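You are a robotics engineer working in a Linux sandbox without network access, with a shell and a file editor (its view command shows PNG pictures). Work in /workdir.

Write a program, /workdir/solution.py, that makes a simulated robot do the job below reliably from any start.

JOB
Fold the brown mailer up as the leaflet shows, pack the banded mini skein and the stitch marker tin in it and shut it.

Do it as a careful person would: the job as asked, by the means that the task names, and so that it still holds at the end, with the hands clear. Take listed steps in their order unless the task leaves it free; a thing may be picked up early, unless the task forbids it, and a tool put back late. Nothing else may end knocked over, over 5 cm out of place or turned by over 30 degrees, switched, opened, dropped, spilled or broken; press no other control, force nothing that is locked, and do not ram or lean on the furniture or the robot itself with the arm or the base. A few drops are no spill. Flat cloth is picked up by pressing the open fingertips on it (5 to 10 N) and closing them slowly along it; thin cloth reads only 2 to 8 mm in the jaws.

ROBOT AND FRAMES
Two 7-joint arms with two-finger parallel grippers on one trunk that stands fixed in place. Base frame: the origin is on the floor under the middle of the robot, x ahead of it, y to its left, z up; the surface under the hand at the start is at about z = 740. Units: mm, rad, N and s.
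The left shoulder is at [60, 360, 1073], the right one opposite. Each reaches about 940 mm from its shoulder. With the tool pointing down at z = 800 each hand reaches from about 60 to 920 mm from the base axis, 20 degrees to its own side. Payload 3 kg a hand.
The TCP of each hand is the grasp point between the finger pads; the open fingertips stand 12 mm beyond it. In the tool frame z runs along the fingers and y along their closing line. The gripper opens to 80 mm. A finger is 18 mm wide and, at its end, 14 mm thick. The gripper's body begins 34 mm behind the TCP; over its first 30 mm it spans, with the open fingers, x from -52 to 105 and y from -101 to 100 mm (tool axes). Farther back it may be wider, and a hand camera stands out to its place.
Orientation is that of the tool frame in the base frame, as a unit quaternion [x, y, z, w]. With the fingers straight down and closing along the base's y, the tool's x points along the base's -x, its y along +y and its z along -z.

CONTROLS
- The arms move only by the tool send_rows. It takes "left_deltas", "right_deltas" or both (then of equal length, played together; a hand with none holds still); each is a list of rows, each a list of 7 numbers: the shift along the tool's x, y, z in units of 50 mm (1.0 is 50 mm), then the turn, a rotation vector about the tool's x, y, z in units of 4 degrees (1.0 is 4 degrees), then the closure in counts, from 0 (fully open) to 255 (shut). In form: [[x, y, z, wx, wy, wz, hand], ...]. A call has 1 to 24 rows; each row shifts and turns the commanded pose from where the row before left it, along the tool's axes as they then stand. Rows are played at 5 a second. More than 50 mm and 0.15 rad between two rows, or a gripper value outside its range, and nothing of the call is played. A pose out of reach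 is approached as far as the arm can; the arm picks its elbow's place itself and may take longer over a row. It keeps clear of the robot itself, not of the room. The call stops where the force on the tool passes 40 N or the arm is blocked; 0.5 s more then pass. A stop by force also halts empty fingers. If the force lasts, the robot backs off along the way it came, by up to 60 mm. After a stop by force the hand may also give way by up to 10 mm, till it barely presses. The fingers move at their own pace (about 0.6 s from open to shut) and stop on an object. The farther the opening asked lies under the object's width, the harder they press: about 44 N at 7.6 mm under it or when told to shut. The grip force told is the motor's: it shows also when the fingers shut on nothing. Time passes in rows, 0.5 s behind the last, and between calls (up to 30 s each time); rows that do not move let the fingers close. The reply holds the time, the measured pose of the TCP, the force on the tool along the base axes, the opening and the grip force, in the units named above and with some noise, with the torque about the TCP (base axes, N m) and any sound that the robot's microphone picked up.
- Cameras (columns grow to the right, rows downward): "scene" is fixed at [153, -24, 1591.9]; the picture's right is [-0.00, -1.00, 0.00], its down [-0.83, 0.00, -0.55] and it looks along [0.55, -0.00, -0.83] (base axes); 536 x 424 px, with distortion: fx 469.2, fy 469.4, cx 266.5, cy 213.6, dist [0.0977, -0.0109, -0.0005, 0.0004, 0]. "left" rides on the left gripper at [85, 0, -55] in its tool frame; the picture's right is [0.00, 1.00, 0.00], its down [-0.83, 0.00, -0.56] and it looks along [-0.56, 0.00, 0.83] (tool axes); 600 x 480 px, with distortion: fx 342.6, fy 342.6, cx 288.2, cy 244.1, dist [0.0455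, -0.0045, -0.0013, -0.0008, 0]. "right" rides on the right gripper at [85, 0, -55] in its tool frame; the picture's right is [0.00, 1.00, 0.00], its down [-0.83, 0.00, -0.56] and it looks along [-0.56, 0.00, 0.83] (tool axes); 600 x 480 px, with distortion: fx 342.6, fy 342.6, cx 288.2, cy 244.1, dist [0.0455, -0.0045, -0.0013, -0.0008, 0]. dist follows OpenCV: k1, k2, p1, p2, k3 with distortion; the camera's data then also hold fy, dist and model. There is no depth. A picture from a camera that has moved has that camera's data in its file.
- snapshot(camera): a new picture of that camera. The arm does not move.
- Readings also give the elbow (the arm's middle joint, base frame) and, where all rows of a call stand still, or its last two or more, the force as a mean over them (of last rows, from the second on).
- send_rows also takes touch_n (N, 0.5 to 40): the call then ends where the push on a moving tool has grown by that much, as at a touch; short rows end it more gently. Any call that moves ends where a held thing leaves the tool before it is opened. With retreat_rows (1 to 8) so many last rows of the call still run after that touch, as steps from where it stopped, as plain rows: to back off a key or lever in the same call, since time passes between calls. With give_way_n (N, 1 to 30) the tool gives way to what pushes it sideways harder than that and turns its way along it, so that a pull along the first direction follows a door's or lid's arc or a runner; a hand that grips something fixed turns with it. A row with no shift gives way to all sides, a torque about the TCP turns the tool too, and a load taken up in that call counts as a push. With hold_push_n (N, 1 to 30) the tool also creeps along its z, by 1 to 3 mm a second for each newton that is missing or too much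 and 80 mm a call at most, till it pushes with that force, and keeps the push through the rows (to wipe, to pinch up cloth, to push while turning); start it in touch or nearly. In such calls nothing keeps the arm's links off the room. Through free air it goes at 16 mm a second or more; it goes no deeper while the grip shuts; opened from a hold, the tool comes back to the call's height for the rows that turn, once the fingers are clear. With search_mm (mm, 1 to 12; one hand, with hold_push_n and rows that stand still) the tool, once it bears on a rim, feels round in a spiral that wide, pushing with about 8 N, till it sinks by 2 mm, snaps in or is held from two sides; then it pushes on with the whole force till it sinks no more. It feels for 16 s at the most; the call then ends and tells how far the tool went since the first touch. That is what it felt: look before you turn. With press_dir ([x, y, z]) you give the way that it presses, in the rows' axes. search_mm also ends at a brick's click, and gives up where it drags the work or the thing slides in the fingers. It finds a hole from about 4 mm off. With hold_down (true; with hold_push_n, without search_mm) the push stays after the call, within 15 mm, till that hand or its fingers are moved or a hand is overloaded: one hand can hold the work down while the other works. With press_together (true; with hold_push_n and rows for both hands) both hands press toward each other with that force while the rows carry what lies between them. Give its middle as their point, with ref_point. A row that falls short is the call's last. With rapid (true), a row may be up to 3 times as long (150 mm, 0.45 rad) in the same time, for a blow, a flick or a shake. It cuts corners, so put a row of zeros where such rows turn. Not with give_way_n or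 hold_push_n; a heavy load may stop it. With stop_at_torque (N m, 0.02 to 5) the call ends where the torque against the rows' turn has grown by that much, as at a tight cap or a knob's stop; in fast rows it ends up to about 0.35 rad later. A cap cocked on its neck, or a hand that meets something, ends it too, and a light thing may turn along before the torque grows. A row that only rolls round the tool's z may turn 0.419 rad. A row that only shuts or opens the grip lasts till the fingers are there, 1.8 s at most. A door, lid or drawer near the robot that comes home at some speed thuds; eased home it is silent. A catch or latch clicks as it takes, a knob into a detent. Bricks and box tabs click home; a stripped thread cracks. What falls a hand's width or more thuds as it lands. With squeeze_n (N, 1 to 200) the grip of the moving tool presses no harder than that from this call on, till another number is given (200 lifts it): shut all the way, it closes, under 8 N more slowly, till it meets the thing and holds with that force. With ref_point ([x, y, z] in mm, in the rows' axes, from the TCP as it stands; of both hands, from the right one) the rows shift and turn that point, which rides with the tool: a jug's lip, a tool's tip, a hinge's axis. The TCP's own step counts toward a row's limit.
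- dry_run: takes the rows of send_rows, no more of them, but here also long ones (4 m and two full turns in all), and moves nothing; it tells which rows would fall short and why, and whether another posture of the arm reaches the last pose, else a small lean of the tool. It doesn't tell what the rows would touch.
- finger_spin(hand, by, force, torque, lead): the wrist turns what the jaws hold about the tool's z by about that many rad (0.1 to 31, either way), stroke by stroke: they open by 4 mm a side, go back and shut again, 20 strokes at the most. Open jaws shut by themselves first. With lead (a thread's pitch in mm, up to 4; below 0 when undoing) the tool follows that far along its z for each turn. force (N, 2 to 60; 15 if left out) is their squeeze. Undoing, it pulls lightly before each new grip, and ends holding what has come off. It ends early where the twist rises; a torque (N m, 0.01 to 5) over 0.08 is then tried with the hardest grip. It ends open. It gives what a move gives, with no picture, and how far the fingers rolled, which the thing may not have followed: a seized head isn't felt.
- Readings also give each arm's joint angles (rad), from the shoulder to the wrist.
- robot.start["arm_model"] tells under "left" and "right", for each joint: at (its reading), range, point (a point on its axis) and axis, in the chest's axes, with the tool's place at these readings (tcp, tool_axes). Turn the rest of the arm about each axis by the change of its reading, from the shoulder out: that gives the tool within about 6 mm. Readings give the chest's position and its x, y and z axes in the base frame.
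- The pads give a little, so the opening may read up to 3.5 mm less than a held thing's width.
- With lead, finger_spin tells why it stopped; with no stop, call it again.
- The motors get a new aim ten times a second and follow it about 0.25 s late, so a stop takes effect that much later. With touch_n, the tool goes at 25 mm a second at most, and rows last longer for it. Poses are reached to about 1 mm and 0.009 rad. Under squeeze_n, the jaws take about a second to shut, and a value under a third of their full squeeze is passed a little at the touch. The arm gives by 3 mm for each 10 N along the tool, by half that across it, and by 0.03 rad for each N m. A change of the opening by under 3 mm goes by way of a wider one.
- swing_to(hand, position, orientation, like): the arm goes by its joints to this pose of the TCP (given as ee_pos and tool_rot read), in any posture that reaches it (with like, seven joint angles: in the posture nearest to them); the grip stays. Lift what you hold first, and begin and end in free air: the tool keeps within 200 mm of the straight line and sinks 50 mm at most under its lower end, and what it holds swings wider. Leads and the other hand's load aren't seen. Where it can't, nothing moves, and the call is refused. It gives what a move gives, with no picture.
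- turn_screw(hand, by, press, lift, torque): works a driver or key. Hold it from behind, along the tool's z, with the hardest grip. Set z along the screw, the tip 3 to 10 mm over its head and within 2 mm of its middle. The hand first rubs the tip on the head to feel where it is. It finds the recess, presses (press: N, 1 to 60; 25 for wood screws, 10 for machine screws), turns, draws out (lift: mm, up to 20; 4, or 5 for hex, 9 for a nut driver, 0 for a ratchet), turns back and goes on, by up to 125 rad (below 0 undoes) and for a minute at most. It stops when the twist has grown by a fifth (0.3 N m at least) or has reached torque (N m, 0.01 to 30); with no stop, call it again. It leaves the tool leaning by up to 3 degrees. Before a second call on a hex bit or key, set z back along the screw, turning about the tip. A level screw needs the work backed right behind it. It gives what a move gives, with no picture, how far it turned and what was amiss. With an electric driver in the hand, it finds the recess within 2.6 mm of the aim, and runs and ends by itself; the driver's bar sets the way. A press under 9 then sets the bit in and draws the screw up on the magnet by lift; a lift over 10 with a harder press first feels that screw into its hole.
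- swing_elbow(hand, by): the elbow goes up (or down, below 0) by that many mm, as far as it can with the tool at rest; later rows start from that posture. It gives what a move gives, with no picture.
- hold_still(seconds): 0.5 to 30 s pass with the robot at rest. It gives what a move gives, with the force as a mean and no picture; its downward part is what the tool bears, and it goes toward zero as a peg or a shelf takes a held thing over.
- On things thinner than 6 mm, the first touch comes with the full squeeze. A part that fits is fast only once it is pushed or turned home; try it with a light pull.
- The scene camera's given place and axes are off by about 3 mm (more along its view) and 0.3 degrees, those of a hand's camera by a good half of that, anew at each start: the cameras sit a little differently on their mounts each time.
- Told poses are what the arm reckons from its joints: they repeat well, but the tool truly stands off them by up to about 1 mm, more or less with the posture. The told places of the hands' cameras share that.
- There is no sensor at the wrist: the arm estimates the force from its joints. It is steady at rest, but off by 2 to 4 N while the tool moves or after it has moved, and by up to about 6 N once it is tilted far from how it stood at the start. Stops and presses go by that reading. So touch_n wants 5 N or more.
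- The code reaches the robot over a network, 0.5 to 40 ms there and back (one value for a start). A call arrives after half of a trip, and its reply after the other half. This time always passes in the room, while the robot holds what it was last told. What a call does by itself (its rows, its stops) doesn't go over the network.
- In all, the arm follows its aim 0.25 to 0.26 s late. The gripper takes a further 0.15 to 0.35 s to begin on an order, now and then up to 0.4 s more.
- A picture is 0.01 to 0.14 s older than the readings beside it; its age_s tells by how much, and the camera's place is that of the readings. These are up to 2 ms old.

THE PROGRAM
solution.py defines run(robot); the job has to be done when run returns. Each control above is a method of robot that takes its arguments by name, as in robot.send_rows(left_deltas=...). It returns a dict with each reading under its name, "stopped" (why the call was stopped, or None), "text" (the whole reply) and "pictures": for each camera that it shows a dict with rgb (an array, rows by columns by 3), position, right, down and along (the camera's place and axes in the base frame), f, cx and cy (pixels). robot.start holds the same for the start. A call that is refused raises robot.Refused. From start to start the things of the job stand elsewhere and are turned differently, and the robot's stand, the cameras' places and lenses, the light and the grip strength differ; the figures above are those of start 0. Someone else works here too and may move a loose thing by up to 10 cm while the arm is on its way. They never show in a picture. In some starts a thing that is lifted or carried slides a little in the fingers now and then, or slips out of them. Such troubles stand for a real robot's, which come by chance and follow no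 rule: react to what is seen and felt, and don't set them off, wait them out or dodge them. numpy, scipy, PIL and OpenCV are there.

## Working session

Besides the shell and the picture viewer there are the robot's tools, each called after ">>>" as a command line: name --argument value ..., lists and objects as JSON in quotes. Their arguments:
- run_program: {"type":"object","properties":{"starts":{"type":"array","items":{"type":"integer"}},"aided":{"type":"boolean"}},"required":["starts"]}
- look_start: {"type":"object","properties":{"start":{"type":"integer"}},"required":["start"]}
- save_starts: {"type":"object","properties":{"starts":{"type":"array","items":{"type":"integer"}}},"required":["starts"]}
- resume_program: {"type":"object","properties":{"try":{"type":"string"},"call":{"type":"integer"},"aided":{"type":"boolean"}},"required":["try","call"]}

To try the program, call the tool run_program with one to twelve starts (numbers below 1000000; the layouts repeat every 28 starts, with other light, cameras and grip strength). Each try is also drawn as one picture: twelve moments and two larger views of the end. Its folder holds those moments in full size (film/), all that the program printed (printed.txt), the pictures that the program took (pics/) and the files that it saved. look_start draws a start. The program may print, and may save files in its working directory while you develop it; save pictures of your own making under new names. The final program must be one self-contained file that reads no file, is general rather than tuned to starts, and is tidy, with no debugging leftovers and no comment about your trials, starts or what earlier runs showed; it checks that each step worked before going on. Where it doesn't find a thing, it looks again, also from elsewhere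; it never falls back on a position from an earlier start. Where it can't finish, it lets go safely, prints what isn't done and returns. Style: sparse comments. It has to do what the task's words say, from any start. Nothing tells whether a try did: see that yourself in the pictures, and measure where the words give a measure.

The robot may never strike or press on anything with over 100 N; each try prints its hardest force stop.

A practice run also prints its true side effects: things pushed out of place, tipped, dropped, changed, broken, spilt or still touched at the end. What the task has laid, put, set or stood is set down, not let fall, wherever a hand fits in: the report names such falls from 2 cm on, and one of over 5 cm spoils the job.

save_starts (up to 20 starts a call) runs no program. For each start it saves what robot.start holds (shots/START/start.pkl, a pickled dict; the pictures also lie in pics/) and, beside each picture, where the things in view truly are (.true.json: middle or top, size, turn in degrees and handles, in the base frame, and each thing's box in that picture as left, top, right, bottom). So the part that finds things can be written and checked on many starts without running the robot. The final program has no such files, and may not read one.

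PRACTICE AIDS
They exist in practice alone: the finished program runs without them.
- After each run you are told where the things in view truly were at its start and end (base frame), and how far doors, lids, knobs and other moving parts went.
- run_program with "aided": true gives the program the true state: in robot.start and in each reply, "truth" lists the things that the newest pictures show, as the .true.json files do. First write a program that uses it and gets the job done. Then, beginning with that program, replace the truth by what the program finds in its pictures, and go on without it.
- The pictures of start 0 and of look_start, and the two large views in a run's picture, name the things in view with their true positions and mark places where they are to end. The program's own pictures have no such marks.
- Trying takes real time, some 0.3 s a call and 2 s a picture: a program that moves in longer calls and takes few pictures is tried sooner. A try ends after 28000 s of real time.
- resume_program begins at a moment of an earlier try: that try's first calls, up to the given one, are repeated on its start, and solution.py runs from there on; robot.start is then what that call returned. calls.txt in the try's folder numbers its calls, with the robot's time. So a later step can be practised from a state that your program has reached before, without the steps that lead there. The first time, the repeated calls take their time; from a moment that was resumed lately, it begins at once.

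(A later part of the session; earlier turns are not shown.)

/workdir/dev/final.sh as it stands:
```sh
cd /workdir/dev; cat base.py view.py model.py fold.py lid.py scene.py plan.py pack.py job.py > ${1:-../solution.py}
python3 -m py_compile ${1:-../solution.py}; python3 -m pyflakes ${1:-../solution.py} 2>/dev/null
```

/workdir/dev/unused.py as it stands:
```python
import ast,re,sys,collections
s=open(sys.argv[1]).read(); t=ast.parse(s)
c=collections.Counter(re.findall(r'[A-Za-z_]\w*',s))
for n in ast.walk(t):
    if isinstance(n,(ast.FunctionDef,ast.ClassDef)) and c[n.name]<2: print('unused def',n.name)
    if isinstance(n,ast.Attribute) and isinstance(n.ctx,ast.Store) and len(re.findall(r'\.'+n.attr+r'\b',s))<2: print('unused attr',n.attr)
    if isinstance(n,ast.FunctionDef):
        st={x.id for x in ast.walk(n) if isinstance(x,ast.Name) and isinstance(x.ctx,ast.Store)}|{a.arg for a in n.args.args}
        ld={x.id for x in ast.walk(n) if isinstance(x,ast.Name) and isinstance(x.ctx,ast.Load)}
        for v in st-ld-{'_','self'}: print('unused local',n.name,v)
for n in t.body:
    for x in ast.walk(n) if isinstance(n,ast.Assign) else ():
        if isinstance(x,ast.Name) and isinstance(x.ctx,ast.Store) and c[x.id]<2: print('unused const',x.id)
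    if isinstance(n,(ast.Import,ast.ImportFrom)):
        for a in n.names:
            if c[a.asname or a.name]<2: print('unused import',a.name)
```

```bash
cd /workdir; sh dev/final.sh; python3 dev/unused.py solution.py; wc -l solution.py; awk '{ if (length($0)>125) print FILENAME": "FNR": "length($0) }' solution.py; grep -n "open(\|pickle\|truth\|print(" solution.py; cat dev/model.py dev/fold.py
```

```text
unused def __getattr__
unused def __getitem__
1664 solution.py
897:    def reopen(self, M, lid, tuck):
1584:            Closer(self.a).reopen(self.M, self.lid, self.mailer['tuck'])
1615:            print('Hitch:', trouble)
1661:        print('The mailer is folded, packed and shut.')
1664:        print('Not done: %s and all that follows it (%s).' % (job.task, trouble))


# The mailer

def blank_panels():
    """name: (parent, a point of the crease, outward direction, outline), all on the flat blank."""
    def whole(half):
        return half + [(-x, y) for x, y in half[::-1]]
    panels = {
        'base': (None, (0, 0), (0, 1), whole([(93.3, -54), (93.3, 54)])),
        'front': ('base', (0, -54), (0, -1), whole([(90, -54), (90, -121.5), (11, -121.5), (7, -114)])),
        'back': ('base', (0, 54), (0, 1), whole([(90, 54), (90, 121)])),
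        'lid': ('back', (0, 121), (0, 1), whole([(82.2, 121), (82.2, 225.5)])),
        'tuck': ('lid', (0, 225.5), (0, 1), whole([(77, 225.5), (77, 265), (71, 278), (58, 284)]))}
    ear = [(90, 57), (139, 57), (139, 103.5), (114, 118), (90, 119.5)]
    for h, s in SIDE.items():
        for name, parent, x, outline in (
                ('front ear', 'front', 90, [(x, -y) for x, y in ear]), ('back ear', 'back', 90, ear),
                ('outer', 'base', 93.3, [(93.3, -56), (160.3, -56), (160.3, 56), (93.3, 56)]),
                ('top', h + ' outer', 160.3, [(160.3, -56), (167.1, -56), (167.1, 56), (160.3, 56)]),
                ('inner', h + ' top', 167.1, [(167.1, -51.5), (232.5, -48.6), (232.5, 48.6), (167.1, 51.5)]),
                ('wing', 'lid', 82.2, [(82.2, 125), (100, 131), (120, 146), (139, 169), (139, 198), (82.2, 218)])):
            panels[h + ' ' + name] = (parent, (s * x, 0), (s, 0), [(s * x, y) for x, y in outline])
    return panels


def rim_points(outline):
    """Points along a panel's outline, each with a second one a millimetre further along."""
    outline = np.c_[outline, np.full(len(outline), 1.5)]
    pairs = []
    for a, b in zip(outline, np.roll(outline, -1, 0)):
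        n = int(np.linalg.norm(b - a) / 5) + 1
        pairs += [(p, p + unit(b - a), p + 1.5 * UP) for p in a + np.outer((np.arange(n) + .5) / n, b - a)]
    return outline, A(pairs)


PANELS = blank_panels()
RIMS = {name: rim_points(panel[3]) for name, panel in PANELS.items()}


def pose_of(place):
    return dict(x=place.o[0], y=place.o[1], z=TABLE, yaw=wrap(place.yaw))


class Mailer:
    """Where the mailer lies and how far each crease is folded, fitted to its outline in pictures."""

    def __init__(self, **state):
        self.state = {**dict.fromkeys(PANELS, 0.), **state}

    def __getitem__(self, key):
        return self.state[key]

    def but(self, changes):
        return Mailer(**{**self.state, **changes})

    def place(self):
        return Place([self['x'], self['y'], self['z']], self['yaw'])

    def frames(self):
        out = {None: (rot('z', self['yaw']), self.place().o)}
        for name, (parent, crease, (ox, oy), _) in PANELS.items():
            (R, t), crease = out[parent], A([*crease, 1.5])
            turn = cv2.Rodrigues(np.radians(self[name]) * A([oy, -ox, 0.]))[0]
            out[name] = R @ turn, t + R @ (crease - turn @ crease)
        return [out[name] for name in PANELS]

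    def place_of(self, name):
        """The mailer's place, shifted as far as the crease of that panel has risen from the flat."""
        (R, t), M = self.frames()[list(PANELS).index(name)], self.place()
        return Place(t + (R - M.R) @ [*PANELS[name][1], 1.5], M.yaw)

    def rims(self):
        return np.concatenate([pairs @ R.T + t for (R, t), (_, pairs) in zip(self.frames(), RIMS.values())])

    def mask(self, pixel, shape):
        image = np.zeros(shape[:2], np.uint8)
        for (R, t), (outline, _) in zip(self.frames(), RIMS.values()):
            for face in (-1.5, 0, 1.5):
                cv2.fillPoly(image, [np.round(16 * pixel((outline + face * UP) @ R.T + t)).astype(np.int32)], 1, shift=4)
        return image

    def overlap(self, views):
        """Grows with the card that the model covers in the pictures, and falls with all else that it covers."""
        return sum(float((self.mask(lambda p: v.pixel(p) / 2, v.card.shape) * v.card).sum()) for v in views)

    def edges(self, view, reach):
        """The model's outline points in a view, their normals, and where along these the card ends."""
        uv, ahead, face = np.moveaxis(view.pixel(self.rims()), 1, 0)
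        normal = (ahead - uv)[:, ::-1] * [1, -1]
        normal /= np.linalg.norm(normal, axis=1, keepdims=True) + 1e-9
        index, normal = np.tile(np.arange(len(uv)), 2), np.vstack([normal, -normal])
        edge = uv[index] + normal * np.abs(((face - uv)[index] * normal).sum(1, keepdims=True))

        def profile(image, steps):
            return sample(image, edge[:, None] + normal[:, None] * A(steps)[:, None])
        inside = profile(self.mask(view.pixel, view.clear.shape).astype(np.float32), [-2, 2, 4, 7])
        keep = (inside[:, 0] > .5) & (inside[:, 1:].max(1) < .3) & (profile(view.clear, [-4, 0, 4]).min(1) > .99)
        index, normal, edge = index[keep], normal[keep], edge[keep]
        if not len(index):
            return index, normal, np.zeros(0)
        steps = np.arange(-reach - 3, reach + 3.1, .5)
        level = np.minimum(profile(view.tan, steps), .17)
        drop = (level[:, :-12] + level[:, 2:-10] - level[:, 10:-2] - level[:, 12:]) / 2
        drop *= (profile(view.clear, steps[6:-6]) > .99) * (level[:, :-12] > .09)
        best = (np.minimum(drop, .09) + .3 * drop - .04 * np.abs(steps[6:-6]) / reach).argmax(1)
        rows = np.arange(len(best))[:, None]
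        level = level[rows, best[:, None] + np.arange(13)]
        share = np.clip((level - level[:, -1:]) / np.maximum(level[:, :1] - level[:, -1:], 1e-3), 0, 1)
        offset = steps[best] + (share.sum(1) - .5) / 2
        return index, normal, np.where(drop[rows[:, 0], best] > .045, offset, np.nan)

    def fit(self, views, doubt, reaches=(16, 10, 6, 4, 3)):
        """doubt tells how far off each free quantity may be; the result has the share of its outline that was found."""
        names, spread = list(doubt), A(list(doubt.values()), float)
        guess = value = A([self[k] for k in names], float)
        for reach in reaches:
            now = self.but(dict(zip(names, value)))
            rims = A([m.rims()[:, 0] for m in [now] + [now.but({k: now[k] + .2}) for k in names]])
            slopes, misses = [], []
            for v in views:
                index, normal, offset = now.edges(v, reach)
                uv = v.pixel(rims[:, index])
                slopes.append(((uv[1:] - uv[0]) * normal).sum(2).T / .2)
                misses.append(offset)
            J, miss = np.vstack(slopes), np.nan_to_num(np.concatenate(misses), nan=1e3)
            weight = .1 / (1 + (2 * miss / reach) ** 2) ** 2
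            value = value + np.linalg.solve(J.T * weight @ J + np.diag(spread ** -2),
                                            J.T * weight @ miss + (guess - value) / spread ** 2)
        found = self.but(dict(zip(names, value)))
        found.share = np.sum(np.abs(miss) < 3) / max(len(miss), 60)
        return found

    def seek(self, views, doubt):
        """Fits from the nearby state that covers the card in the pictures best."""
        def worth(m):
            return m.overlap(views) - 12 * sum(abs(m[k] - self[k]) / doubt[k] for k in doubt)
        best = self
        for spans in (np.arange(-4, 5), A([-1, -.5, 0, .5, 1])):
            for k in doubt:
                best = max((best.but({k: best[k] + d}) for d in spans * doubt[k]), key=worth)
        return best.fit(views, doubt, (10, 6, 4, 3))

    def follow(self, views, aim, stray):
        """The state after moves that may have got all the way to the aim, part of it or nowhere."""
        doubt = {'x': 5 * stray, 'y': 5 * stray, 'yaw': 2 * stray}
        if self['back'] > 30:
            doubt.update(back=4, lid=3, tuck=3)
        doubt.update({k: 8 for k in aim if aim[k] != self[k]})
        found = []
        for part, spread, bonus in ((1, 1, 120), (0, 1, 40), (.5, 3, 0)):
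            guess = self.but({k: self[k] + part * (aim[k] - self[k]) for k in aim})
            fit = guess.seek(views, {k: d * spread for k, d in doubt.items()})
            found.append((fit.overlap(views) + bonus, fit))
        return max(found, key=lambda f: f[0])[1]


def calibrate(blank, views):
    """Corrects how the cameras sit on their mounts until all pictures agree on where the blank lies."""
    cameras = list(dict.fromkeys(v.camera for v in views))
    spread = A([9, 9, 4] + [2, 2, 2, .003, .003, .003] * len(cameras))

    def apply(x):
        for camera, mount in zip(cameras, (x * spread)[3:].reshape(-1, 6)):
            camera.mount = mount
        for v in views:
            v.align()
        return blank.but({k: blank[k] + d for k, d in zip(('x', 'y', 'yaw'), x * spread)})

    def across(x):
        rims = apply(x).rims()[:, 0]
        return np.concatenate([(v.pixel(rims[index]) * normal).sum(1) for v, (index, normal, _) in zip(views, edges)])
    best = np.zeros(len(spread))
    for reach in (10, 6, 4, 3):
        edges = [apply(best).edges(v, reach) for v in views]
        goal = across(best) + np.concatenate([offset for *_, offset in edges])
        best = least_squares(lambda x: np.r_[.4 * np.arctan(np.nan_to_num(across(x) - goal) / reach) * reach, x], best).x
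    return apply(best)


# Folding

FRONT, BACK, TUCK = -54., 54., 225.5
LIFTED = 10
PIVOT = A([0, 41, 0.])
BLOCK_SIDE, CAMERA_SIDE = (-9, 0, TIP), (9, 0, TIP)


def tilted(deg):
    return rot('y', deg) @ down(270)


class Folder:
    def __init__(self, arms):
        self.a = arms

    def press(self, h, M, xy, R, force=18):
        a = self.a
        z = 3 + 9 * abs(R[2, 0])
        a.move(h, M.at([*xy, z + 12], R, 80), M.at([*xy, z + 4], R))
        if not a.move(h, M.at([*xy, z - 5], R), step=.8, touch_n=6):
            raise Trouble('no touch')
        p, R = a.aim[h]
        a.move(h, *[(p, R, None)] * 4, hold_push_n=force, hold_down=True, press_dir=list(map(float, -R[2])))
        a.sync(h)

    def let_go(self, h, by=(0, 0, 25)):
        self.a.shift(h, A(by, float))
        self.a.sync(h)

    def buckle(self, M, ends, raised, top=50, bite=2.2):
        """Lifts two opposite flaps off the table by their edges; ends maps a hand to (hinge, outward, length, R, face)."""
        a, floor = self.a, dict.fromkeys(HANDS, 6)

        def at(h, dr, angle=0, z=None):
            hinge, out, length, R, face = ends[h]
            r, z = length + dr, floor[h] if z is None else z
            return M.at([*(A(hinge) + A(out) * r * cos(angle)), r * sin(angle) + z], R, 0, face)
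        flat = [h for h in HANDS if raised[h] < LIFTED]
        a.play({h: [at(h, 9, 0, 60), at(h, 9, 0, 12), at(h, 9, 0, 4)] for h in HANDS})
        for h in flat:
            floor[h] = a.feel_table(h) + .4
        for h in flat:
            stop = {k: -ends[k][2] * (1 - cos(1.15 * raised[k])) - bite for k in HANDS}
            a.play({k: [at(k, d) for d in (9, 9, 6, 4, *np.linspace(2.5, stop[k], 9))] for k in HANDS})
            arc = top * A([.03, .08, .15, .23, .31, .4, .5, .6, .7, .8, .9, 1, 1, 1])
            a.move(h, *[at(h, -bite, t) for t in arc], at(h, 6, top), at(h, 12, 25), at(h, 9, 0, 6))
            floor[h], raised = 6, {**raised, h: 20}
        a.play({h: [at(h, 9), at(h, 12, 0, 45)] for h in HANDS})

    def start_walls(self, M, front, tuck):
        ends = {'left': ((-26, FRONT), (0, -1), 67.5, down(270), BLOCK_SIDE),
                'right': ((-26, TUCK), (0, 1), 58.5, down(270), CAMERA_SIDE)}
        self.a.play({'left': [M.at([-150, -140, 120], down(230), 0)], 'right': [M.at([80, 250, 120], down(300), 0)]})
        self.buckle(M, ends, {'left': front, 'right': tuck})

    def pinch(self, h, squeeze=200):
        if not 1.2 < self.a.jaws(h, 0, squeeze_n=squeeze) < 5:
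            raise Trouble('the card is not between the fingers')

    def scoop(self, h, at, angles, gap):
        """Stands a lifted flap up with its edge on the middle of one pad, brings the other finger to it and grips it."""
        self.a.move(h, *[at(t, gap) for t in angles], step=8)
        self.a.move(h, *[at(angles[-1], g) for g in range(gap - 6, 13, -6)])
        self.pinch(h, 15)

    def on_wall(self, h, M, angle, r=None):
        """The pose in which the left hand bears on the front wall, or the right on the back wall, at that angle."""
        out, r = SIDE[h], r or np.interp(angle, [30, 60, 160], [56, 60, 50])
        R = down(90 * out, np.interp(angle, [12, 45, 140, 160], [27, 42, 42, 23]))
        y, z = 54 + r * cos(angle) + 1.5 * sin(angle), r * sin(angle) + 1.5 - 1.5 * cos(angle)
        return M.at([-26, out * y, z], R, 0, BLOCK_SIDE)

    def fold_front(self, M):
        a = self.a
        R = down(90, 28)
        a.play({'right': [M.at([0, 200, 110], down(0), 80), M.at([22, 16, 60], R)],
                'left': [M.at([-26, -145, 40], down(270, 20)), self.on_wall('left', M, 7, 76)]})
        self.press('right', M, (22, 16), R, 14)
        a.move('left', self.on_wall('left', M, 9, 64), self.on_wall('left', M, 12, 56), step=4)
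        a.move('left', *[self.on_wall('left', M, t) for t in (*range(15, 45, 3), *range(45, 136, 9))])
        a.move('left', *[self.on_wall('left', M, t) for t in range(138, 157, 2)])
        self.let_go('right')

    def prop_front(self, M):
        self.a.move('left', M.at([-26, -145, 60], down(270, 20), 0),
                    *[self.on_wall('left', M, t) for t in range(45, 96, 10)])

    def pull_back(self, M, flap):
        a, x, G = self.a, -10, down(0)

        def edge(t, gap):
            return flap.at([x, TUCK + 61 * cos(t) - gap / 2, 60 * sin(t) - np.interp(t, [55, 82], [10.5, 15])], G, gap)
        a.move('right', M.at([x, 150, 60], down(90, 10), 70), flap.at([x, 255, 70], G), flap.at([x, 255, 10], G))
        self.scoop('right', edge, (21, 27, 33, 40, 50, 60, 72, 82), 70)
        path = []
        for back in range(0, 91, 5):
            lid = back + min(15, 8 + back)
            path.append(M.at([x, BACK + 67 * cos(back) + 104.5 * cos(lid), 45 + 67 * sin(back) + 104.5 * sin(lid)], G))
        a.move('right', *path[:8])
        a.move('right', *path[8:])
        a.wait(2)
        a.move('right', *path[:10:-1])
        a.jaws('right', 50)
        a.shift('right', UP * 40)

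    def fold_back(self, M, front):
        a, x = self.a, -26

        def both(*pairs):
            a.play({h: [self.on_wall(h, M, t[i]) for t in pairs] for i, h in enumerate(HANDS)})
        a.move('right', M.at([x, 230, 250], down(45), 0), M.at([x, 295, 190], down(90)), M.at([x, 292, 80], down(90)),
               M.at([x, 267, 30], down(90)), M.at([x, 195, 25], down(90, 15)), M.at([x, 150, 25], down(90, 30)))
        a.move('right', *[self.on_wall('right', M, t) for t in (40, 50, 60, 70, 80, 90)], step=15)
        both((front, 95), (min(front, 135), 115), (125, 125), (118, 134))
        both(*[(118, t) for t in range(135, 144)])
        a.wait(6)
        both((115, 135), (112, 125), (105, 110), (95, 95), (80, 80), (65, 60), (55, 45))
        a.play({'left': [M.at([x, -115, 60], down(270, 30)), M.at([-80, -130, 110], down(240, 10))],
                'right': [M.at([x, 170, 35], down(90, 35)), M.at([200, 180, 70], down(60))]})

    def start_sides(self, M, raised):
        a = self.a
        a.play({h: [M.of(h).at([250, -20, 100], down(0), 0)] for h in HANDS})
        ends = {h: ((s * 167.1, 0), (s, 0), 64.5, down(90 - 90 * s), BLOCK_SIDE) for h, s in SIDE.items()}
        self.buckle(M, ends, raised)

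    def hold_front(self, h, M, goal, x=30):
        """Grips the front wall and draws the mailer by it to the goal."""
        a, M = self.a, M.of(h)
        R = down(0, 22)
        a.move(h, *[M.at(p, R, 36) for p in ([x + 30, -110, 110], [x + 20, -62, 90], [x, -60, 44], [x, -54, 38])])
        self.pinch(h)
        a.move(h, goal.of(h).at([x, -54, 38], R), step=12)

    def drop_front(self, h, M):
        a, M = self.a, M.of(h)
        a.jaws(h, 30)
        a.move(h, M.at([50, -58, 100], down(0, 22)), M.at([200, -90, 120], down(0)))

    def fold_ears(self, h, M):
        a, M = self.a, M.of(h)
        R = down(180, -55)
        way = [M.at([240, -80, 130], down(0), 56), M.at([240, -80, 130], down(270)),
               M.at([220, -20, 100], down(180, -20)), M.at([160, 20, 45], R)]
        a.move(h, *way, M.at([155, 46, 22], R))
        a.move(h, *[M.at([x, y, 18], R) for x, y in ((124, 46), (124, 14), (120, -6), (114, -20))], step=12)
        a.move(h, M.at([124, 0, 18], R), M.at([155, 0, 22], R), M.at([158, -100, 22], R, 0))
        a.move(h, *[M.at([x, -y, 18], R) for x, y in ((124, 100), (124, 55), (120, 35), (114, 22))], step=12)
        a.move(h, M.at([150, -20, 22], R))
        a.move(h, M.at([150, 0, 22], R, 80))
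        a.move(h, M.at([118, 0, 18], R), step=12)
        a.jaws(h, 30)
        a.move(h, M.at([72, 0, 18], R), step=8)
        a.jaws(h, 58)
        a.wait(5)
        a.jaws(h, 30)
        a.move(h, M.at([140, 0, 22], R), step=20)
        a.move(h, *way[::-1])

    def raise_side(self, h, M, flap):
        a, M, flap = self.a, M.of(h), flap.of(h)
        G, outer = tilted(15), (0, -25, TIP)

        def edge(t, gap):
            z = 63 * sin(t) - np.interp(t, [45, 72], [10.5, 13])
            return flap.at([167 + 63 * cos(t), -6, z], G, gap, (0, -gap / 2, TIP))
        a.move(h, M.at([250, -20, 90], down(0), 50), M.at([245, -6, 70], G, 50, outer), flap.at([245, -6, 7], G, 50, outer))
        self.scoop(h, edge, (17, 24, 32, 40, 50, 60, 72), 50)
        path = []
        for wall in range(0, 91, 6):
            inner = np.interp(wall, [0, 90], [75, 88])
            top = (wall + inner) / 2
            path.append(M.at([93.3 + 67 * cos(wall) + 6.8 * cos(top) + 46 * cos(inner), -6,
                              2 + 67 * sin(wall) + 6.8 * sin(top) + 46 * sin(inner)], tilted(90 - inner)))
        a.move(h, *path[:8])
        a.move(h, *path[8:])
        a.wait(2)
        a.move(h, *path[:9:-1])
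        a.jaws(h, 50, squeeze_n=200)
        a.shift(h, UP * 35)

    def roll_side(self, h, M, first, lid, sprung):
        """Rolls the raised side over the ears and locks it; the other hand begins on the front wall."""
        a, M = self.a, M.of(h)

        def inner(x, z):
            return M.at([x, -6, z], tilted(20), 50, (0, 25, TIP))

        def outer(z, tilt, gap):
            return M.at([96, -6, z], tilted(tilt), gap, (0, -gap / 2, TIP))
        a.move(h, inner(215, 145), inner(215, 95), inner(185, 95))
        a.move(h, inner(140, 100), inner(108, 91), step=12)
        if sprung:
            a.move(h, inner(100, 64), outer(47, 20, 50), outer(42, 18, 41), outer(37, 17, 33), step=5)
        else:
            a.move(h, inner(92, 86), inner(76, 78), step=4)
            a.move(h, outer(56, 20, 50), step=8)
        # The free hand props the back wall up for the first side, and keeps the box from tipping for the second.
        o, N, R = OTHER[h], M.of(OTHER[h]), down(0, 55) if first else down(-40, 35)
        a.jaws(o, 30)
        a.leave(o, N.at([70, -58, 100], down(0, 22)), N.at([175, -30, 125], R, 80) if first else N.at([83, -35, 110], R))
        if first:
            a.move(o, N.at([175, 110, 125], R), N.at([120, 110, 118], R))
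            a.move(o, N.at([120, 17 + 49.5 * np.tan(np.radians(2.5 - lid)), 118], R), step=4)
        else:
            a.move(o, N.at([83, -35, 79], R, 0), step=8)
        stages = [(36, 10, 31)] if sprung else [(46, 10, 45), (41, 5, 39), (36, 0, 33)]
        a.move(h, *[outer(*stage) for stage in stages], step=3)
        a.clicks = 0
        a.move(h, outer(31, 0, 27), step=3)
        a.move(h, M.at([90, -6, 29], tilted(0), 0), step=3, squeeze_n=200)
        self.lock(h, M, first)
        a.jaws(h, 30, squeeze_n=200)
        a.leave(h, M.at([90, -6, 110], tilted(0)))
        a.move(h, M.at([200, -60, 120], down(315)))
        way = [[125, 50, 120], [190, 50, 125]] if first else [[110, -50, 115]]
        a.move(o, *[N.at(p, R) for p in way], N.at([250, -20, 100], down(0)))

    def lock(self, h, M, propped):
        """Closes the double wall, rocking it where the squeeze is not enough, and presses its tabs into their slots."""
        a = self.a
        for squeeze, wide, ease in ((3, 11, 4), (2, 0, 4), (4, 11, 0), (1, 0, -8), (3, 0, 0)):
            if a.jaws(h, 0, squeeze_n=200) > 35:
                raise Trouble('the inner wall is wedged across the fingers')
            for limit in (wide, 11, 11):
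                if a.width(h) > limit:
                    z = M.local(a.point(h))[2] + 18
                    a.move(h, *[M.at([90, -6, z], tilted(t), 0, (0, 0, TIP - 18)) for t in (-10, -10, 3, 3, 0)], turn=3)
            a.jaws(h, 0, squeeze_n=squeeze)
            with suppress(Trouble):
                a.move(h, *[(*a.aim[h], None)] * 22, hold_push_n=30)
                home = a.clicks
                if home:
                    a.move(h, *[(*a.aim[h], 16)] * 8, hold_push_n=22)
                a.shift(h, UP * 10, step=3, touch_n=40)
                a.sync(h)
                if home:
                    return
            if propped:
                a.shift(OTHER[h], M.R @ [0, ease, 0])
        if not a.clicks:
            raise Trouble('the tabs did not click')
```

```bash
cd /workdir; cat dev/lid.py dev/scene.py dev/plan.py
```

```text
# Shutting

HINGE = A([0, 54, 68.5])


class Closer(Folder):
    def on_lid(self, h, M, lid, p, R, gap=None, ref=(0, 0, TIP)):
        """p and R are given as if the lid stood upright on its hinge."""
        return M.of(h).at(HINGE + rot('x', lid) @ A(p, float), rot('x', lid) @ R, gap, ref)

    def on_tuck(self, h, M, lid, tuck, off=0, gap=None):
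        x, lean = (56, -65) if h == 'left' else (59, -80)
        p = A([x + off, 0, 104.5]) + rot('x', tuck) @ [0, 0, 30]
        return self.on_lid(h, M, lid, p, rot('x', tuck) @ down(180, lean), gap)

    def way_to_tuck(self, h, M):
        M = M.of(h)
        return [M.at([240, 0, 170], down(0), 44), M.at([230, 0, 200], down(270)), M.at([210, 50, 200], down(180, -20))]

    def take_tuck(self, h, M, lid, tuck):
        self.a.move(h, *self.way_to_tuck(h, M), *[self.on_tuck(h, M, lid, tuck, d) for d in (110, 0)])
        self.pinch(h)

    def drop_tuck(self, h, M, lid, tuck):
        self.a.jaws(h, 44)
        self.a.leave(h, self.on_tuck(h, M, lid, tuck, 110))
        self.a.move(h, *self.way_to_tuck(h, M)[::-1])

    def fold_wing(self, h, M, lid):
        a, R = self.a, down(0, 75)

        def push(wing, r=50):
            p = A([82.2, 0, 66]) + rot('z', -wing) @ [r - 14 * (wing > 90), 1.5, 0]
            return self.on_lid(h, M, lid, p, R, 50, (-9, 25 + 14 * (wing <= 90), TIP))

        def pinch(x, gap):
            return self.on_lid(h, M, lid, [x, 1.5, 66], R, gap, (-9, -gap / 2, TIP))
        a.move(h, push(-10, 100), push(-20))
        a.move(h, *[push(w) for w in range(-10, 111, 6)])
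        a.move(h, pinch(56, 40), step=4)
        a.move(h, *[pinch(x, g) for x, g in zip(np.linspace(54, 48, 7), np.linspace(36.6, 16.5, 7)) for _ in 'ab'])
        a.wait(5)
        a.move(h, *[pinch(x, g) for x, g in zip(np.linspace(48, 54, 5), np.linspace(20, 40, 5)) for _ in 'ab'])
        a.move(h, pinch(95, 40), step=8)
        a.leave(h, pinch(190, 40))

    def crease(self, M, lid, tuck):
        a = self.a

        def wing(off, gap):
            return self.on_lid('right', M, lid, [117 + off, 0, 58], down(0, 75), gap)
        if tuck > 42:
            self.take_tuck('left', M, lid, 56)
        else:
            a.move('right', wing(80, 60), wing(0, 60))
            self.pinch('right')
            self.take_tuck('left', M, lid, tuck)
            a.move('left', *[self.on_tuck('left', M, lid, t) for t in np.linspace(tuck, 102, 16)])
            a.wait(5)
            a.move('left', *[self.on_tuck('left', M, lid, t) for t in np.linspace(96, 56, 6)])
            a.jaws('right', 40)
            a.leave('right', wing(60, 40))
        self.fold_wing('right', M, lid)
        self.drop_tuck('left', M, lid, 56)

    def lower(self, M, lid, wing):
        self.take_tuck('right', M, lid, 56)
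        if wing < 75:
            self.fold_wing('left', M, lid)
        self.bend_hinge(M, lid, 56, 55)

    def reopen(self, M, lid, tuck):
        way = [M.of('left').at(p, down(0, 55), 0) for p in ([190, -50, 140], [105, -40, 90], [84, -40, 80])]
        self.a.move('left', *way, step=20)
        self.take_tuck('right', M, lid, tuck)
        self.bend_hinge(M, lid, tuck, 0)
        self.a.leave('left', *way[::-1])

    def bend_hinge(self, M, lid, tuck, beyond):
        """Swings the lid by its tuck flap so far that it springs back to about 30 degrees."""
        self.a.move('right', *[self.on_tuck('right', M, t, tuck) for t in np.linspace(lid, beyond, 20)])
        self.a.wait(5)
        self.a.move('right', *[self.on_tuck('right', M, t, tuck) for t in np.linspace(beyond, 34, 6)])
        self.drop_tuck('right', M, 34, tuck)

    def tuck_in(self, M, tucked):
        """Guides the tuck flap behind the front wall, squares that wall and presses the lid down; tells if it is home."""
        a = self.a

        def push(lid, tuck, off=0):
            p = [-15, 0, 104.5] + rot('x', tuck) @ [0, 1.5 + off, 34]
            return M.at(HINGE + rot('x', lid) @ p, down(270, 25), 0, BLOCK_SIDE)

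        def cap(lid, off=0):
            rear, along = A([25, 56.5 + off, 58 + off]), rot('x', lid) @ UP
            d = HINGE + rot('x', lid) @ [25, 1.5, 0] - [25, 56.5, 58]
            d += along * (np.sqrt(76 ** 2 - d @ d + (d @ along) ** 2) - d @ along)
            return M.at(rear, rot('x', -np.degrees(np.arctan2(d[2], -d[1]))) @ down(0), 76, (0, -38, TIP))

        def both(*stops):
            a.play({'left': [push(*s) for s in stops],
                    'right': [cap(max(38, lid - over(100, tuck) / 6)) for lid, tuck, *_ in stops]})
        if not tucked:
            a.play({'right': [M.at([170, 130, 150], down(0), 76), cap(38, 20), cap(38)],
                    'left': [M.at([-170, -50, 190], down(225, 15), 0), M.at([-70, -55, 200], down(270, 25)),
                             push(39, 55, 20)]})
            both((39, 55, 8), (40, 55), (42, 59), (45, 64), *[(48, t) for t in range(70, 123, 4)])
            both(*[(t, 122) for t in range(50, 62, 2)], (62, 120), (64, 117), (66, 113))
            square = [M.at([20, y, 56], down(270, 25), 0, BLOCK_SIDE) for y in (-76, -64, -58, -55, -54, -54, -54, -76)]
            a.move('left', push(66, 100, 6), push(66, 90, 20), *square, M.at([-150, -100, 150], down(240, 10)))
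        else:
            a.move('right', M.at([170, 130, 150], down(0), 76), cap(70, 60), cap(70, 10))
        a.move('right', *[cap(t) for t in np.arange(66.8, 92.1, 1.2)])
        a.wait(10)
        home = a.force('right')[2] < 12
        a.move('right', cap(85), cap(70, 10), cap(70, 60))
        return home


# Finding things on the table

TINT = {'skein': lambda rgb: ramp(purple(rgb), .05, .15), 'tin': lambda rgb: ramp(teal(rgb), .03, .12)}
TINTED = {'skein': [corners((17 * end, 52 * end), (-14, 14), (-14, 5)) for end in (-1, 1)],
          'tin': [A([(23 * cos(t), 23 * sin(t), 0) for t in range(0, 360, 30)])]}


def match(score, points, shape, yaws, ring):
    """The best place for a shape in a map, and its worth: the mean score within it less that round it."""
    step = points[1, 0, 0] - points[0, 0, 0]
    around = (cv2.distanceTransform(np.uint8(shape == 0), cv2.DIST_L2, 3) * step <= ring) & (shape == 0)
    stencil, n, best = np.float32(shape / shape.sum() - around / around.sum()), len(shape), (-9, None)
    for yaw in yaws:
        turned = cv2.warpAffine(stencil, cv2.getRotationMatrix2D((n // 2, n // 2), float(yaw), 1), (n, n))
        _, worth, _, (j, i) = cv2.minMaxLoc(cv2.filter2D(np.float32(score), -1, turned, borderType=cv2.BORDER_CONSTANT))
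        if worth > best[0]:
            best = worth, Place(points[i, j], yaw)
    return best


def roundness(view, points, step):
    """How much of the rim of a bright, colourless disc of the tin's size a picture shows round each point."""
    rgb, ray = cv2.GaussianBlur(view.sample(view.rgb, points), (0, 0), .8 / step) + 8, view.eye - points
    seen = (view.sample(view.clear, points) > .99) & (ray[..., 2] > .62 * np.linalg.norm(ray, axis=-1))
    dx, dy = np.gradient(np.log(rgb.mean(-1)), step) * seen
    other = np.maximum(ramp(np.ptp(rgb, axis=-1) / rgb.max(-1), .2, .3), rgb.max(-1) < 55)
    score = -3 * cv2.blur(other, (int(34 / step),) * 2)
    for t in range(0, 360, 15):
        c, s = float(cos(t)), float(sin(t))
        rim = ramp(np.abs(dx * c + dy * s) - 3 * np.abs(dy * c - dx * s), .004, .02)
        score += np.roll(rim, (-round(22.8 * c / step), -round(22.8 * s / step)), (0, 1)) / 24
    return score


def find_thing(name, views, centre=(650, 0), half=700):
    step = 3 if half > 200 else 1
    points = grid(centre, half, step, TABLE + 17)
    x, y, _ = np.abs(np.moveaxis(grid((0, 0), 75, step, 0), -1, 0))
    if name == 'tin':
        # Its lid may glare in any one picture, so each picture counts.
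        shape, yaws, ring, groups = np.hypot(x, y) < 22.5, [0], 10, [[v] for v in views]
    else:
        shape, yaws, ring, groups = (x > 17) & (x < 54) & (y < 16), range(0, 180, 2 * step), 17, [views]
    score = np.max([TINT[name](rgb) * seen for rgb, seen in (mosaic(group, points) for group in groups)], 0)
    worth, place = match(score, points, shape * 1., yaws, ring)
    if name == 'tin' and worth <= .45:
        # After a fall it may lie with its bare bottom up.
        points = grid(centre, half, step / 2, TABLE + 17)
        score = np.max([roundness(v, points, step / 2) for v in views], 0)
        return Place(points.reshape(-1, 3)[score.argmax()], 0) if score.max() > .52 else None
    return place if worth > .45 else None


def astray(name, view, T, tips, R):
    """How far from T a thing lies along the pads that grip it, as far as its colour tells."""
    tint = (TINT[name](view.rgb) - .4) * view.clear

    def worth(shift):
        mask = np.zeros(tint.shape, np.uint8)
        for lump in TINTED[name]:
            cv2.fillConvexPoly(mask, cv2.convexHull(np.int32(view.pixel(T.world(lump + shift)))), 1)
        return (tint * mask).sum()
    along = A([1, 0, 0]) if name == 'skein' else R[:, 0]
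    shift = max((tips * [1, 1, 0] + d * along for d in range(-57, 58, 3)), key=worth)
    return np.linalg.norm(shift) * (worth(shift) > 0)


def find_blank(views):
    points = grid((650, 0), 700, 7, TABLE + 3)
    rgb, seen = mosaic(views, points)
    shape = Mailer(x=0, y=0, z=0, yaw=0).mask(lambda p: p[:, 1::-1] / 7 + 48, (97, 97))
    _, M = match(ramp(tan(rgb), .06, .13) * seen, points, shape * 1., range(0, 360, 3), 28)
    blank = Mailer(**pose_of(M)).fit(views, dict(x=15, y=15, yaw=4))
    return blank if blank.share > .6 else None


def patches(mask):
    """The measures of the connected patch that each pixel lies in; not a number outside all patches."""
    solid = cv2.morphologyEx(np.uint8(mask), cv2.MORPH_OPEN, np.ones((5, 5), np.uint8))
    _, patch, stats, _ = cv2.connectedComponentsWithStats(solid)
    return np.where(patch[..., None] > 0, stats[patch], np.nan)


class Table:
    """What a look from above tells of the table's edges and of the things to be left alone."""

    def __init__(self, views, blank, things):
        self.points = grid((650, 0), 800, 4, TABLE)
        xy = self.points[..., :2]
        rgb, seen = mosaic(views, self.points)
        colour = np.ptp(rgb, axis=-1) / (rgb.max(-1) + 8) * seen
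        bare = seen & (colour < .13) & (rgb.min(-1) > 55)
        own = self.spread(blank.mask(self.pixel, seen.shape)) < 10
        for name, T in things.items():
            x, y, _ = np.abs(np.moveaxis(T.local(self.points), -1, 0))
            own |= np.hypot(np.maximum(x - 40 * (name == 'skein'), 0), y) < 45
        top = bare & (patches(bare | own)[..., cv2.CC_STAT_AREA] > 3000)
        self.edges = self.find_edges(top, seen & ~bare & ~own & (purple(rgb) < .02), blank.place().world(PIVOT)[:2])
        other = np.uint8(((colour > .2) | (tan(rgb) > .05)) & seen & ~own & (self.margin(xy) > 12))
        other = cv2.morphologyEx(other, cv2.MORPH_OPEN, np.ones((4, 4), np.uint8))
        self.leaflet = self.find_leaflet(views, ~own & (self.margin(xy) > 0))
        self.distance = np.float32(self.spread(other) - self.spread(1 - other))
        self.bare = np.float32(self.spread(cv2.medianBlur(np.uint8(~bare & ~own), 5)))

    @staticmethod
    def spread(mask):
        return 4 * np.minimum(cv2.distanceTransform(np.uint8(mask == 0), cv2.DIST_L2, 5), 999)

    def pixel(self, points):
        return (points[..., :2] - self.points[0, 0, :2])[..., ::-1] / 4

    def find_edges(self, top, brown, inside):
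        """The longest straight border between table top and floor, and those at right angles to it."""
        floor = patches(brown)[..., cv2.CC_STAT_TOP] < self.pixel(inside)[1]
        slope = np.stack(np.gradient(cv2.GaussianBlur(np.float32(floor) - top, (0, 0), 2)), -1)
        border = top & (self.spread(floor) < 7) & (np.linalg.norm(slope, axis=-1) > .2)
        at = self.points[border][:, :2] - inside
        outward = slope[border] / np.linalg.norm(slope[border], axis=1, keepdims=True)

        def line(angle):
            normal = A([cos(angle), sin(angle)])
            counts, _ = np.histogram((at @ normal)[outward @ normal > .95], np.arange(60, 600, 2))
            votes = np.convolve(counts, np.ones(3), 'same')
            return votes.max(), angle, normal, inside @ normal + 63 + 2 * votes.argmax()
        main = max(map(line, np.arange(0, 360, .5)), key=lambda l: l[0])
        return [l[2:] for l in map(line, main[1] + A([0, 90, 270])) if l[0] > 15]

    def find_leaflet(self, views, where):
        """The middle of the leaflet's foot, found by its lowest row of drawings; y points behind it."""
        points = self.points + 42 * UP
        rgb, seen = mosaic(views, points)
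        x, y, _ = np.abs(np.moveaxis(grid((0, 0), 220, 4, 0), -1, 0))
        drawings = np.hypot(np.minimum(x, np.abs(x - 134)) / 54, y / 36) < 1
        worth, row = match(ramp(tan(rgb), .03, .09) * seen * where, points, drawings * 1., range(-180, 0, 2), 22)
        return Place(row.world([0, -28, -42]), row.yaw) if worth > .3 else None

    def margin(self, points):
        """How far points lie within the table's edges."""
        return np.min([offset - points[..., :2] @ normal for normal, offset in self.edges + [(A([-1, 0]), -180)]], 0)

    def room(self, points):
        """How far points are from the leaflet, which leans back, and from the other things, which are low."""
        level = sample(self.distance, self.pixel(points).reshape(len(points), -1, 2)).reshape(points.shape[:-1])
        room = level + .7 * (points[..., 2] - TABLE)
        if self.leaflet:
            x, y, z = np.moveaxis(self.leaflet.local(points), -1, 0)
            room = np.minimum(room, np.max([np.abs(x) - 210, z * sin(30) - y * cos(30), z - 265, y - 193], 0))
        return room


# Choosing where to work

NOTCHES = {'front': [(1, 0, 139), (0, -1, 56)], 'back': [(1, 0, 139), (0, 1, 56)],
           'tuck': [(1, 0, 82.2), (.336, .942, 233.2)]}
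OUTLINE = np.unique(np.vstack([outline for outline, _ in RIMS.values()]), axis=0)
WALL_ROOM = [corners((-60, 10), (-280, 0), (25,)), corners((-45, 10), (0, 312), (0,))]
SIDE_ROOM = [corners((-275, 275), (-125, 95), (8,)), corners((-345, 345), (-30, 20), (28,))]
WALL_HEADROOM = [corners(range(-130, 79, 52), (280, 324), (46,)), corners((-45, 12), (358,), (55,)),
                 corners((-45, -5), (382,), (96,)), (260, 280, 135)]
LID_HEADROOM = [corners((-310, -250, -190), (228,), (105,)), corners((-25, 25, 75), (310,), (220,))]


def notch(M, which, clear, z):
    """The shut fingers in a notch of the flat blank, that far from both of its edges."""
    side, edges, R = which[0], NOTCHES[which[1]], down(which[2])
    normals = A([[side * nx, ny] for nx, ny, _ in edges])
    reach = A([d for *_, d in edges]) + np.abs(normals @ R[:2, :2]) @ [9, 14] + clear
    return M.at([*np.linalg.solve(normals, reach), z], R, 0)


def best_stroke(way):
    """The two opposite notches by which the hands take the blank furthest along its way, and how far."""
    choices = []
    for side, far, order, turn in itertools.product((-1, 1), ('back', 'tuck'), (1, -1), (90, 180)):
        pair, spare = dict(zip(HANDS[::order], [(side, 'front', 90 - side * turn), (-side, far, 270 - side * turn)])), []
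        for W in way:
            poses = {h: notch(W, pair[h], 8, 0) for h in HANDS}
            spare.append(min(poses['left'][0][1] - poses['right'][0][1] - 170,
                             *[min(225 - abs(stretch(h, p) - 475), 140 - abs(twist(h, p))) for h, p in poses.items()]))
        n = next((i for i, v in enumerate(spare) if v < 0), len(way))
        choices.append((n, min(spare[:n + 1]), pair))
    return max(choices, key=lambda c: c[:2])[::2]


class Plan:
    """Where the walls are folded, where the box is finished, and the way on which the blank is slid there."""

    def __init__(self, table, start, sides=(1, -1)):
        self.table, self.start = table, start
        self.work = min((Place([x, side * y, TABLE], -90 - 8 * side, side)
                         for side in sides for x in range(480, 531, 10) for y in range(-250, -49, 20)), key=self.work_cost)
        if self.work.side > 0:
            self.flat = min((Place([x, y, TABLE], yaw) for x in range(350, 561, 10) for y in range(-290, -29, 20)
                             for yaw in range(-115, -74, 5) if yaw >= -105 or y < -150), key=self.flat_cost)
            self.way = self.best_way()
            self.free = self.free_map()

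    def work_cost(self, M):
        t, (x, y, _) = self.table, M.o
        return (abs(x - 500) + .3 * abs(M.side * y + 150) + .15 * np.linalg.norm(M.o - self.start.o) + 25 * (M.side < 0)
                + 5 * over(25, t.margin(M.world(RIMS['base'][0]))).max()
                + .3 * over(10, t.margin(M.world([(-245, 0, 0), (245, 0, 0)]))).sum()
                + 5 * over(25, t.room(M.world(np.vstack(SIDE_ROOM + LID_HEADROOM)))).max())

    def flat_cost(self, M):
        t = self.table
        near, far = stretch('left', M.at([-150, -140, 120], down(0))), stretch('right', M.at([-26, 300, 0], down(0)))
        room = t.room(M.world(np.vstack(WALL_ROOM + WALL_HEADROOM + [OUTLINE]))).min()
        left, right = M.world([(-26, -130, 0), (-26, 293, 0)]) - SHOULDER['right']
        apart = np.cross(unit(right * [1, 1, 0]), left)[2]
        return (.15 * np.linalg.norm(M.o - self.work.o) + .05 * np.linalg.norm(M.o - self.start.o) + .5 * abs(M.yaw + 98)
                + 3 * over(230, near) + .3 * over(far, 660) + 5 * over(far, 695) + over(165, apart) + 5 * over(145, apart)
                + .3 * over(40, room) + 3 * over(15, room) + 3 * over(15, t.margin(M.world(RIMS['base'][0]))).max()
                + .2 * over(10, t.margin(M.world([(-26, -135, 0), (-26, 298, 0)]))).sum())

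    def way_by(self, spot):
        """Straight to the spot, round on it, and straight on."""
        turn = wrap(self.flat.yaw - self.start.yaw)
        stops = A([(*p[:2], self.start.yaw + turn * t)
                   for p, t in ((self.start.world(PIVOT), 0), (spot, 0), (spot, 1), (self.flat.world(PIVOT), 1))])
        way = [s for a, b in zip(stops, stops[1:])
               for s in np.linspace(a, b, int(np.linalg.norm((b - a) * [1, 1, 3]) / 17) + 2)[1:]]
        return [self.start] + [Place([x, y, TABLE] - rot('z', yaw) @ PIVOT, yaw) for x, y, yaw in way]

    def best_way(self):
        t, ends = self.table, A([M.world(PIVOT) for M in (self.start, self.flat)])
        spots = grid(ends.mean(0), 200, 20, TABLE).reshape(-1, 3)
        turns = np.linspace(0, wrap(self.flat.yaw - self.start.yaw), 30)
        shapes = A([(OUTLINE - PIVOT) @ rot('z', self.start.yaw + turn).T for turn in turns])
        swept = [spots[:, None] + shapes.reshape(-1, 3)]
        swept += [(end + (spots - end) * k)[:, None] + shape
                  for end, shape in zip(ends, shapes[[0, -1]]) for k in (.25, .5, .75)]
        cost = (np.linalg.norm(spots[:, None] - ends, axis=2).sum(1)
                + .2 * np.linalg.norm(spots[:, :2] - [520, 0], axis=1) + 5 * over(130, t.margin(spots))
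                + sum(w * over(25, t.room(s).min(1)) for w, s in zip([8] + [2] * 6, swept)))
        return self.way_by(spots[cost.argmin()])

    def free_map(self):
        """How far each point of the table is from where the blank and the hands will pass."""
        t = self.table
        used = np.zeros(t.distance.shape, np.uint8)
        fingers = np.vstack([corners((-163, 163), (-80, 80), (0,)), corners((-101, 101), (237,), (0,))])
        for W in self.way:
            used |= Mailer(**pose_of(W)).mask(t.pixel, used.shape)
            for finger in t.pixel(W.world(fingers)):
                cv2.circle(used, tuple(map(int, finger)), 5, 1, -1)
        for lump in ([self.flat.world(r) for r in WALL_ROOM] + [self.work.world(r) for r in SIDE_ROOM]
                     + [np.vstack([M.world(corners((-235, 235), (-70, 70), (0,))) for M in (self.flat, self.work)])]):
            cv2.fillConvexPoly(used, cv2.convexHull(np.int32(t.pixel(lump))), 1)
        return np.float32(t.spread(used))

    def shrink_to(self, box):
        t = self.table
        lump = t.pixel(box.world(corners((-190, 190), (-90, 190), (0,))))
        used = cv2.fillConvexPoly(np.zeros(t.distance.shape, np.uint8), cv2.convexHull(np.int32(lump)), 1)
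        self.free = np.float32(t.spread(used))
```

```bash
cd /workdir; cp solution.py dev/final_v2.py; md5sum solution.py
```

```text
c1ddaa08ea681890e8af4cc92cad5429  solution.py
```

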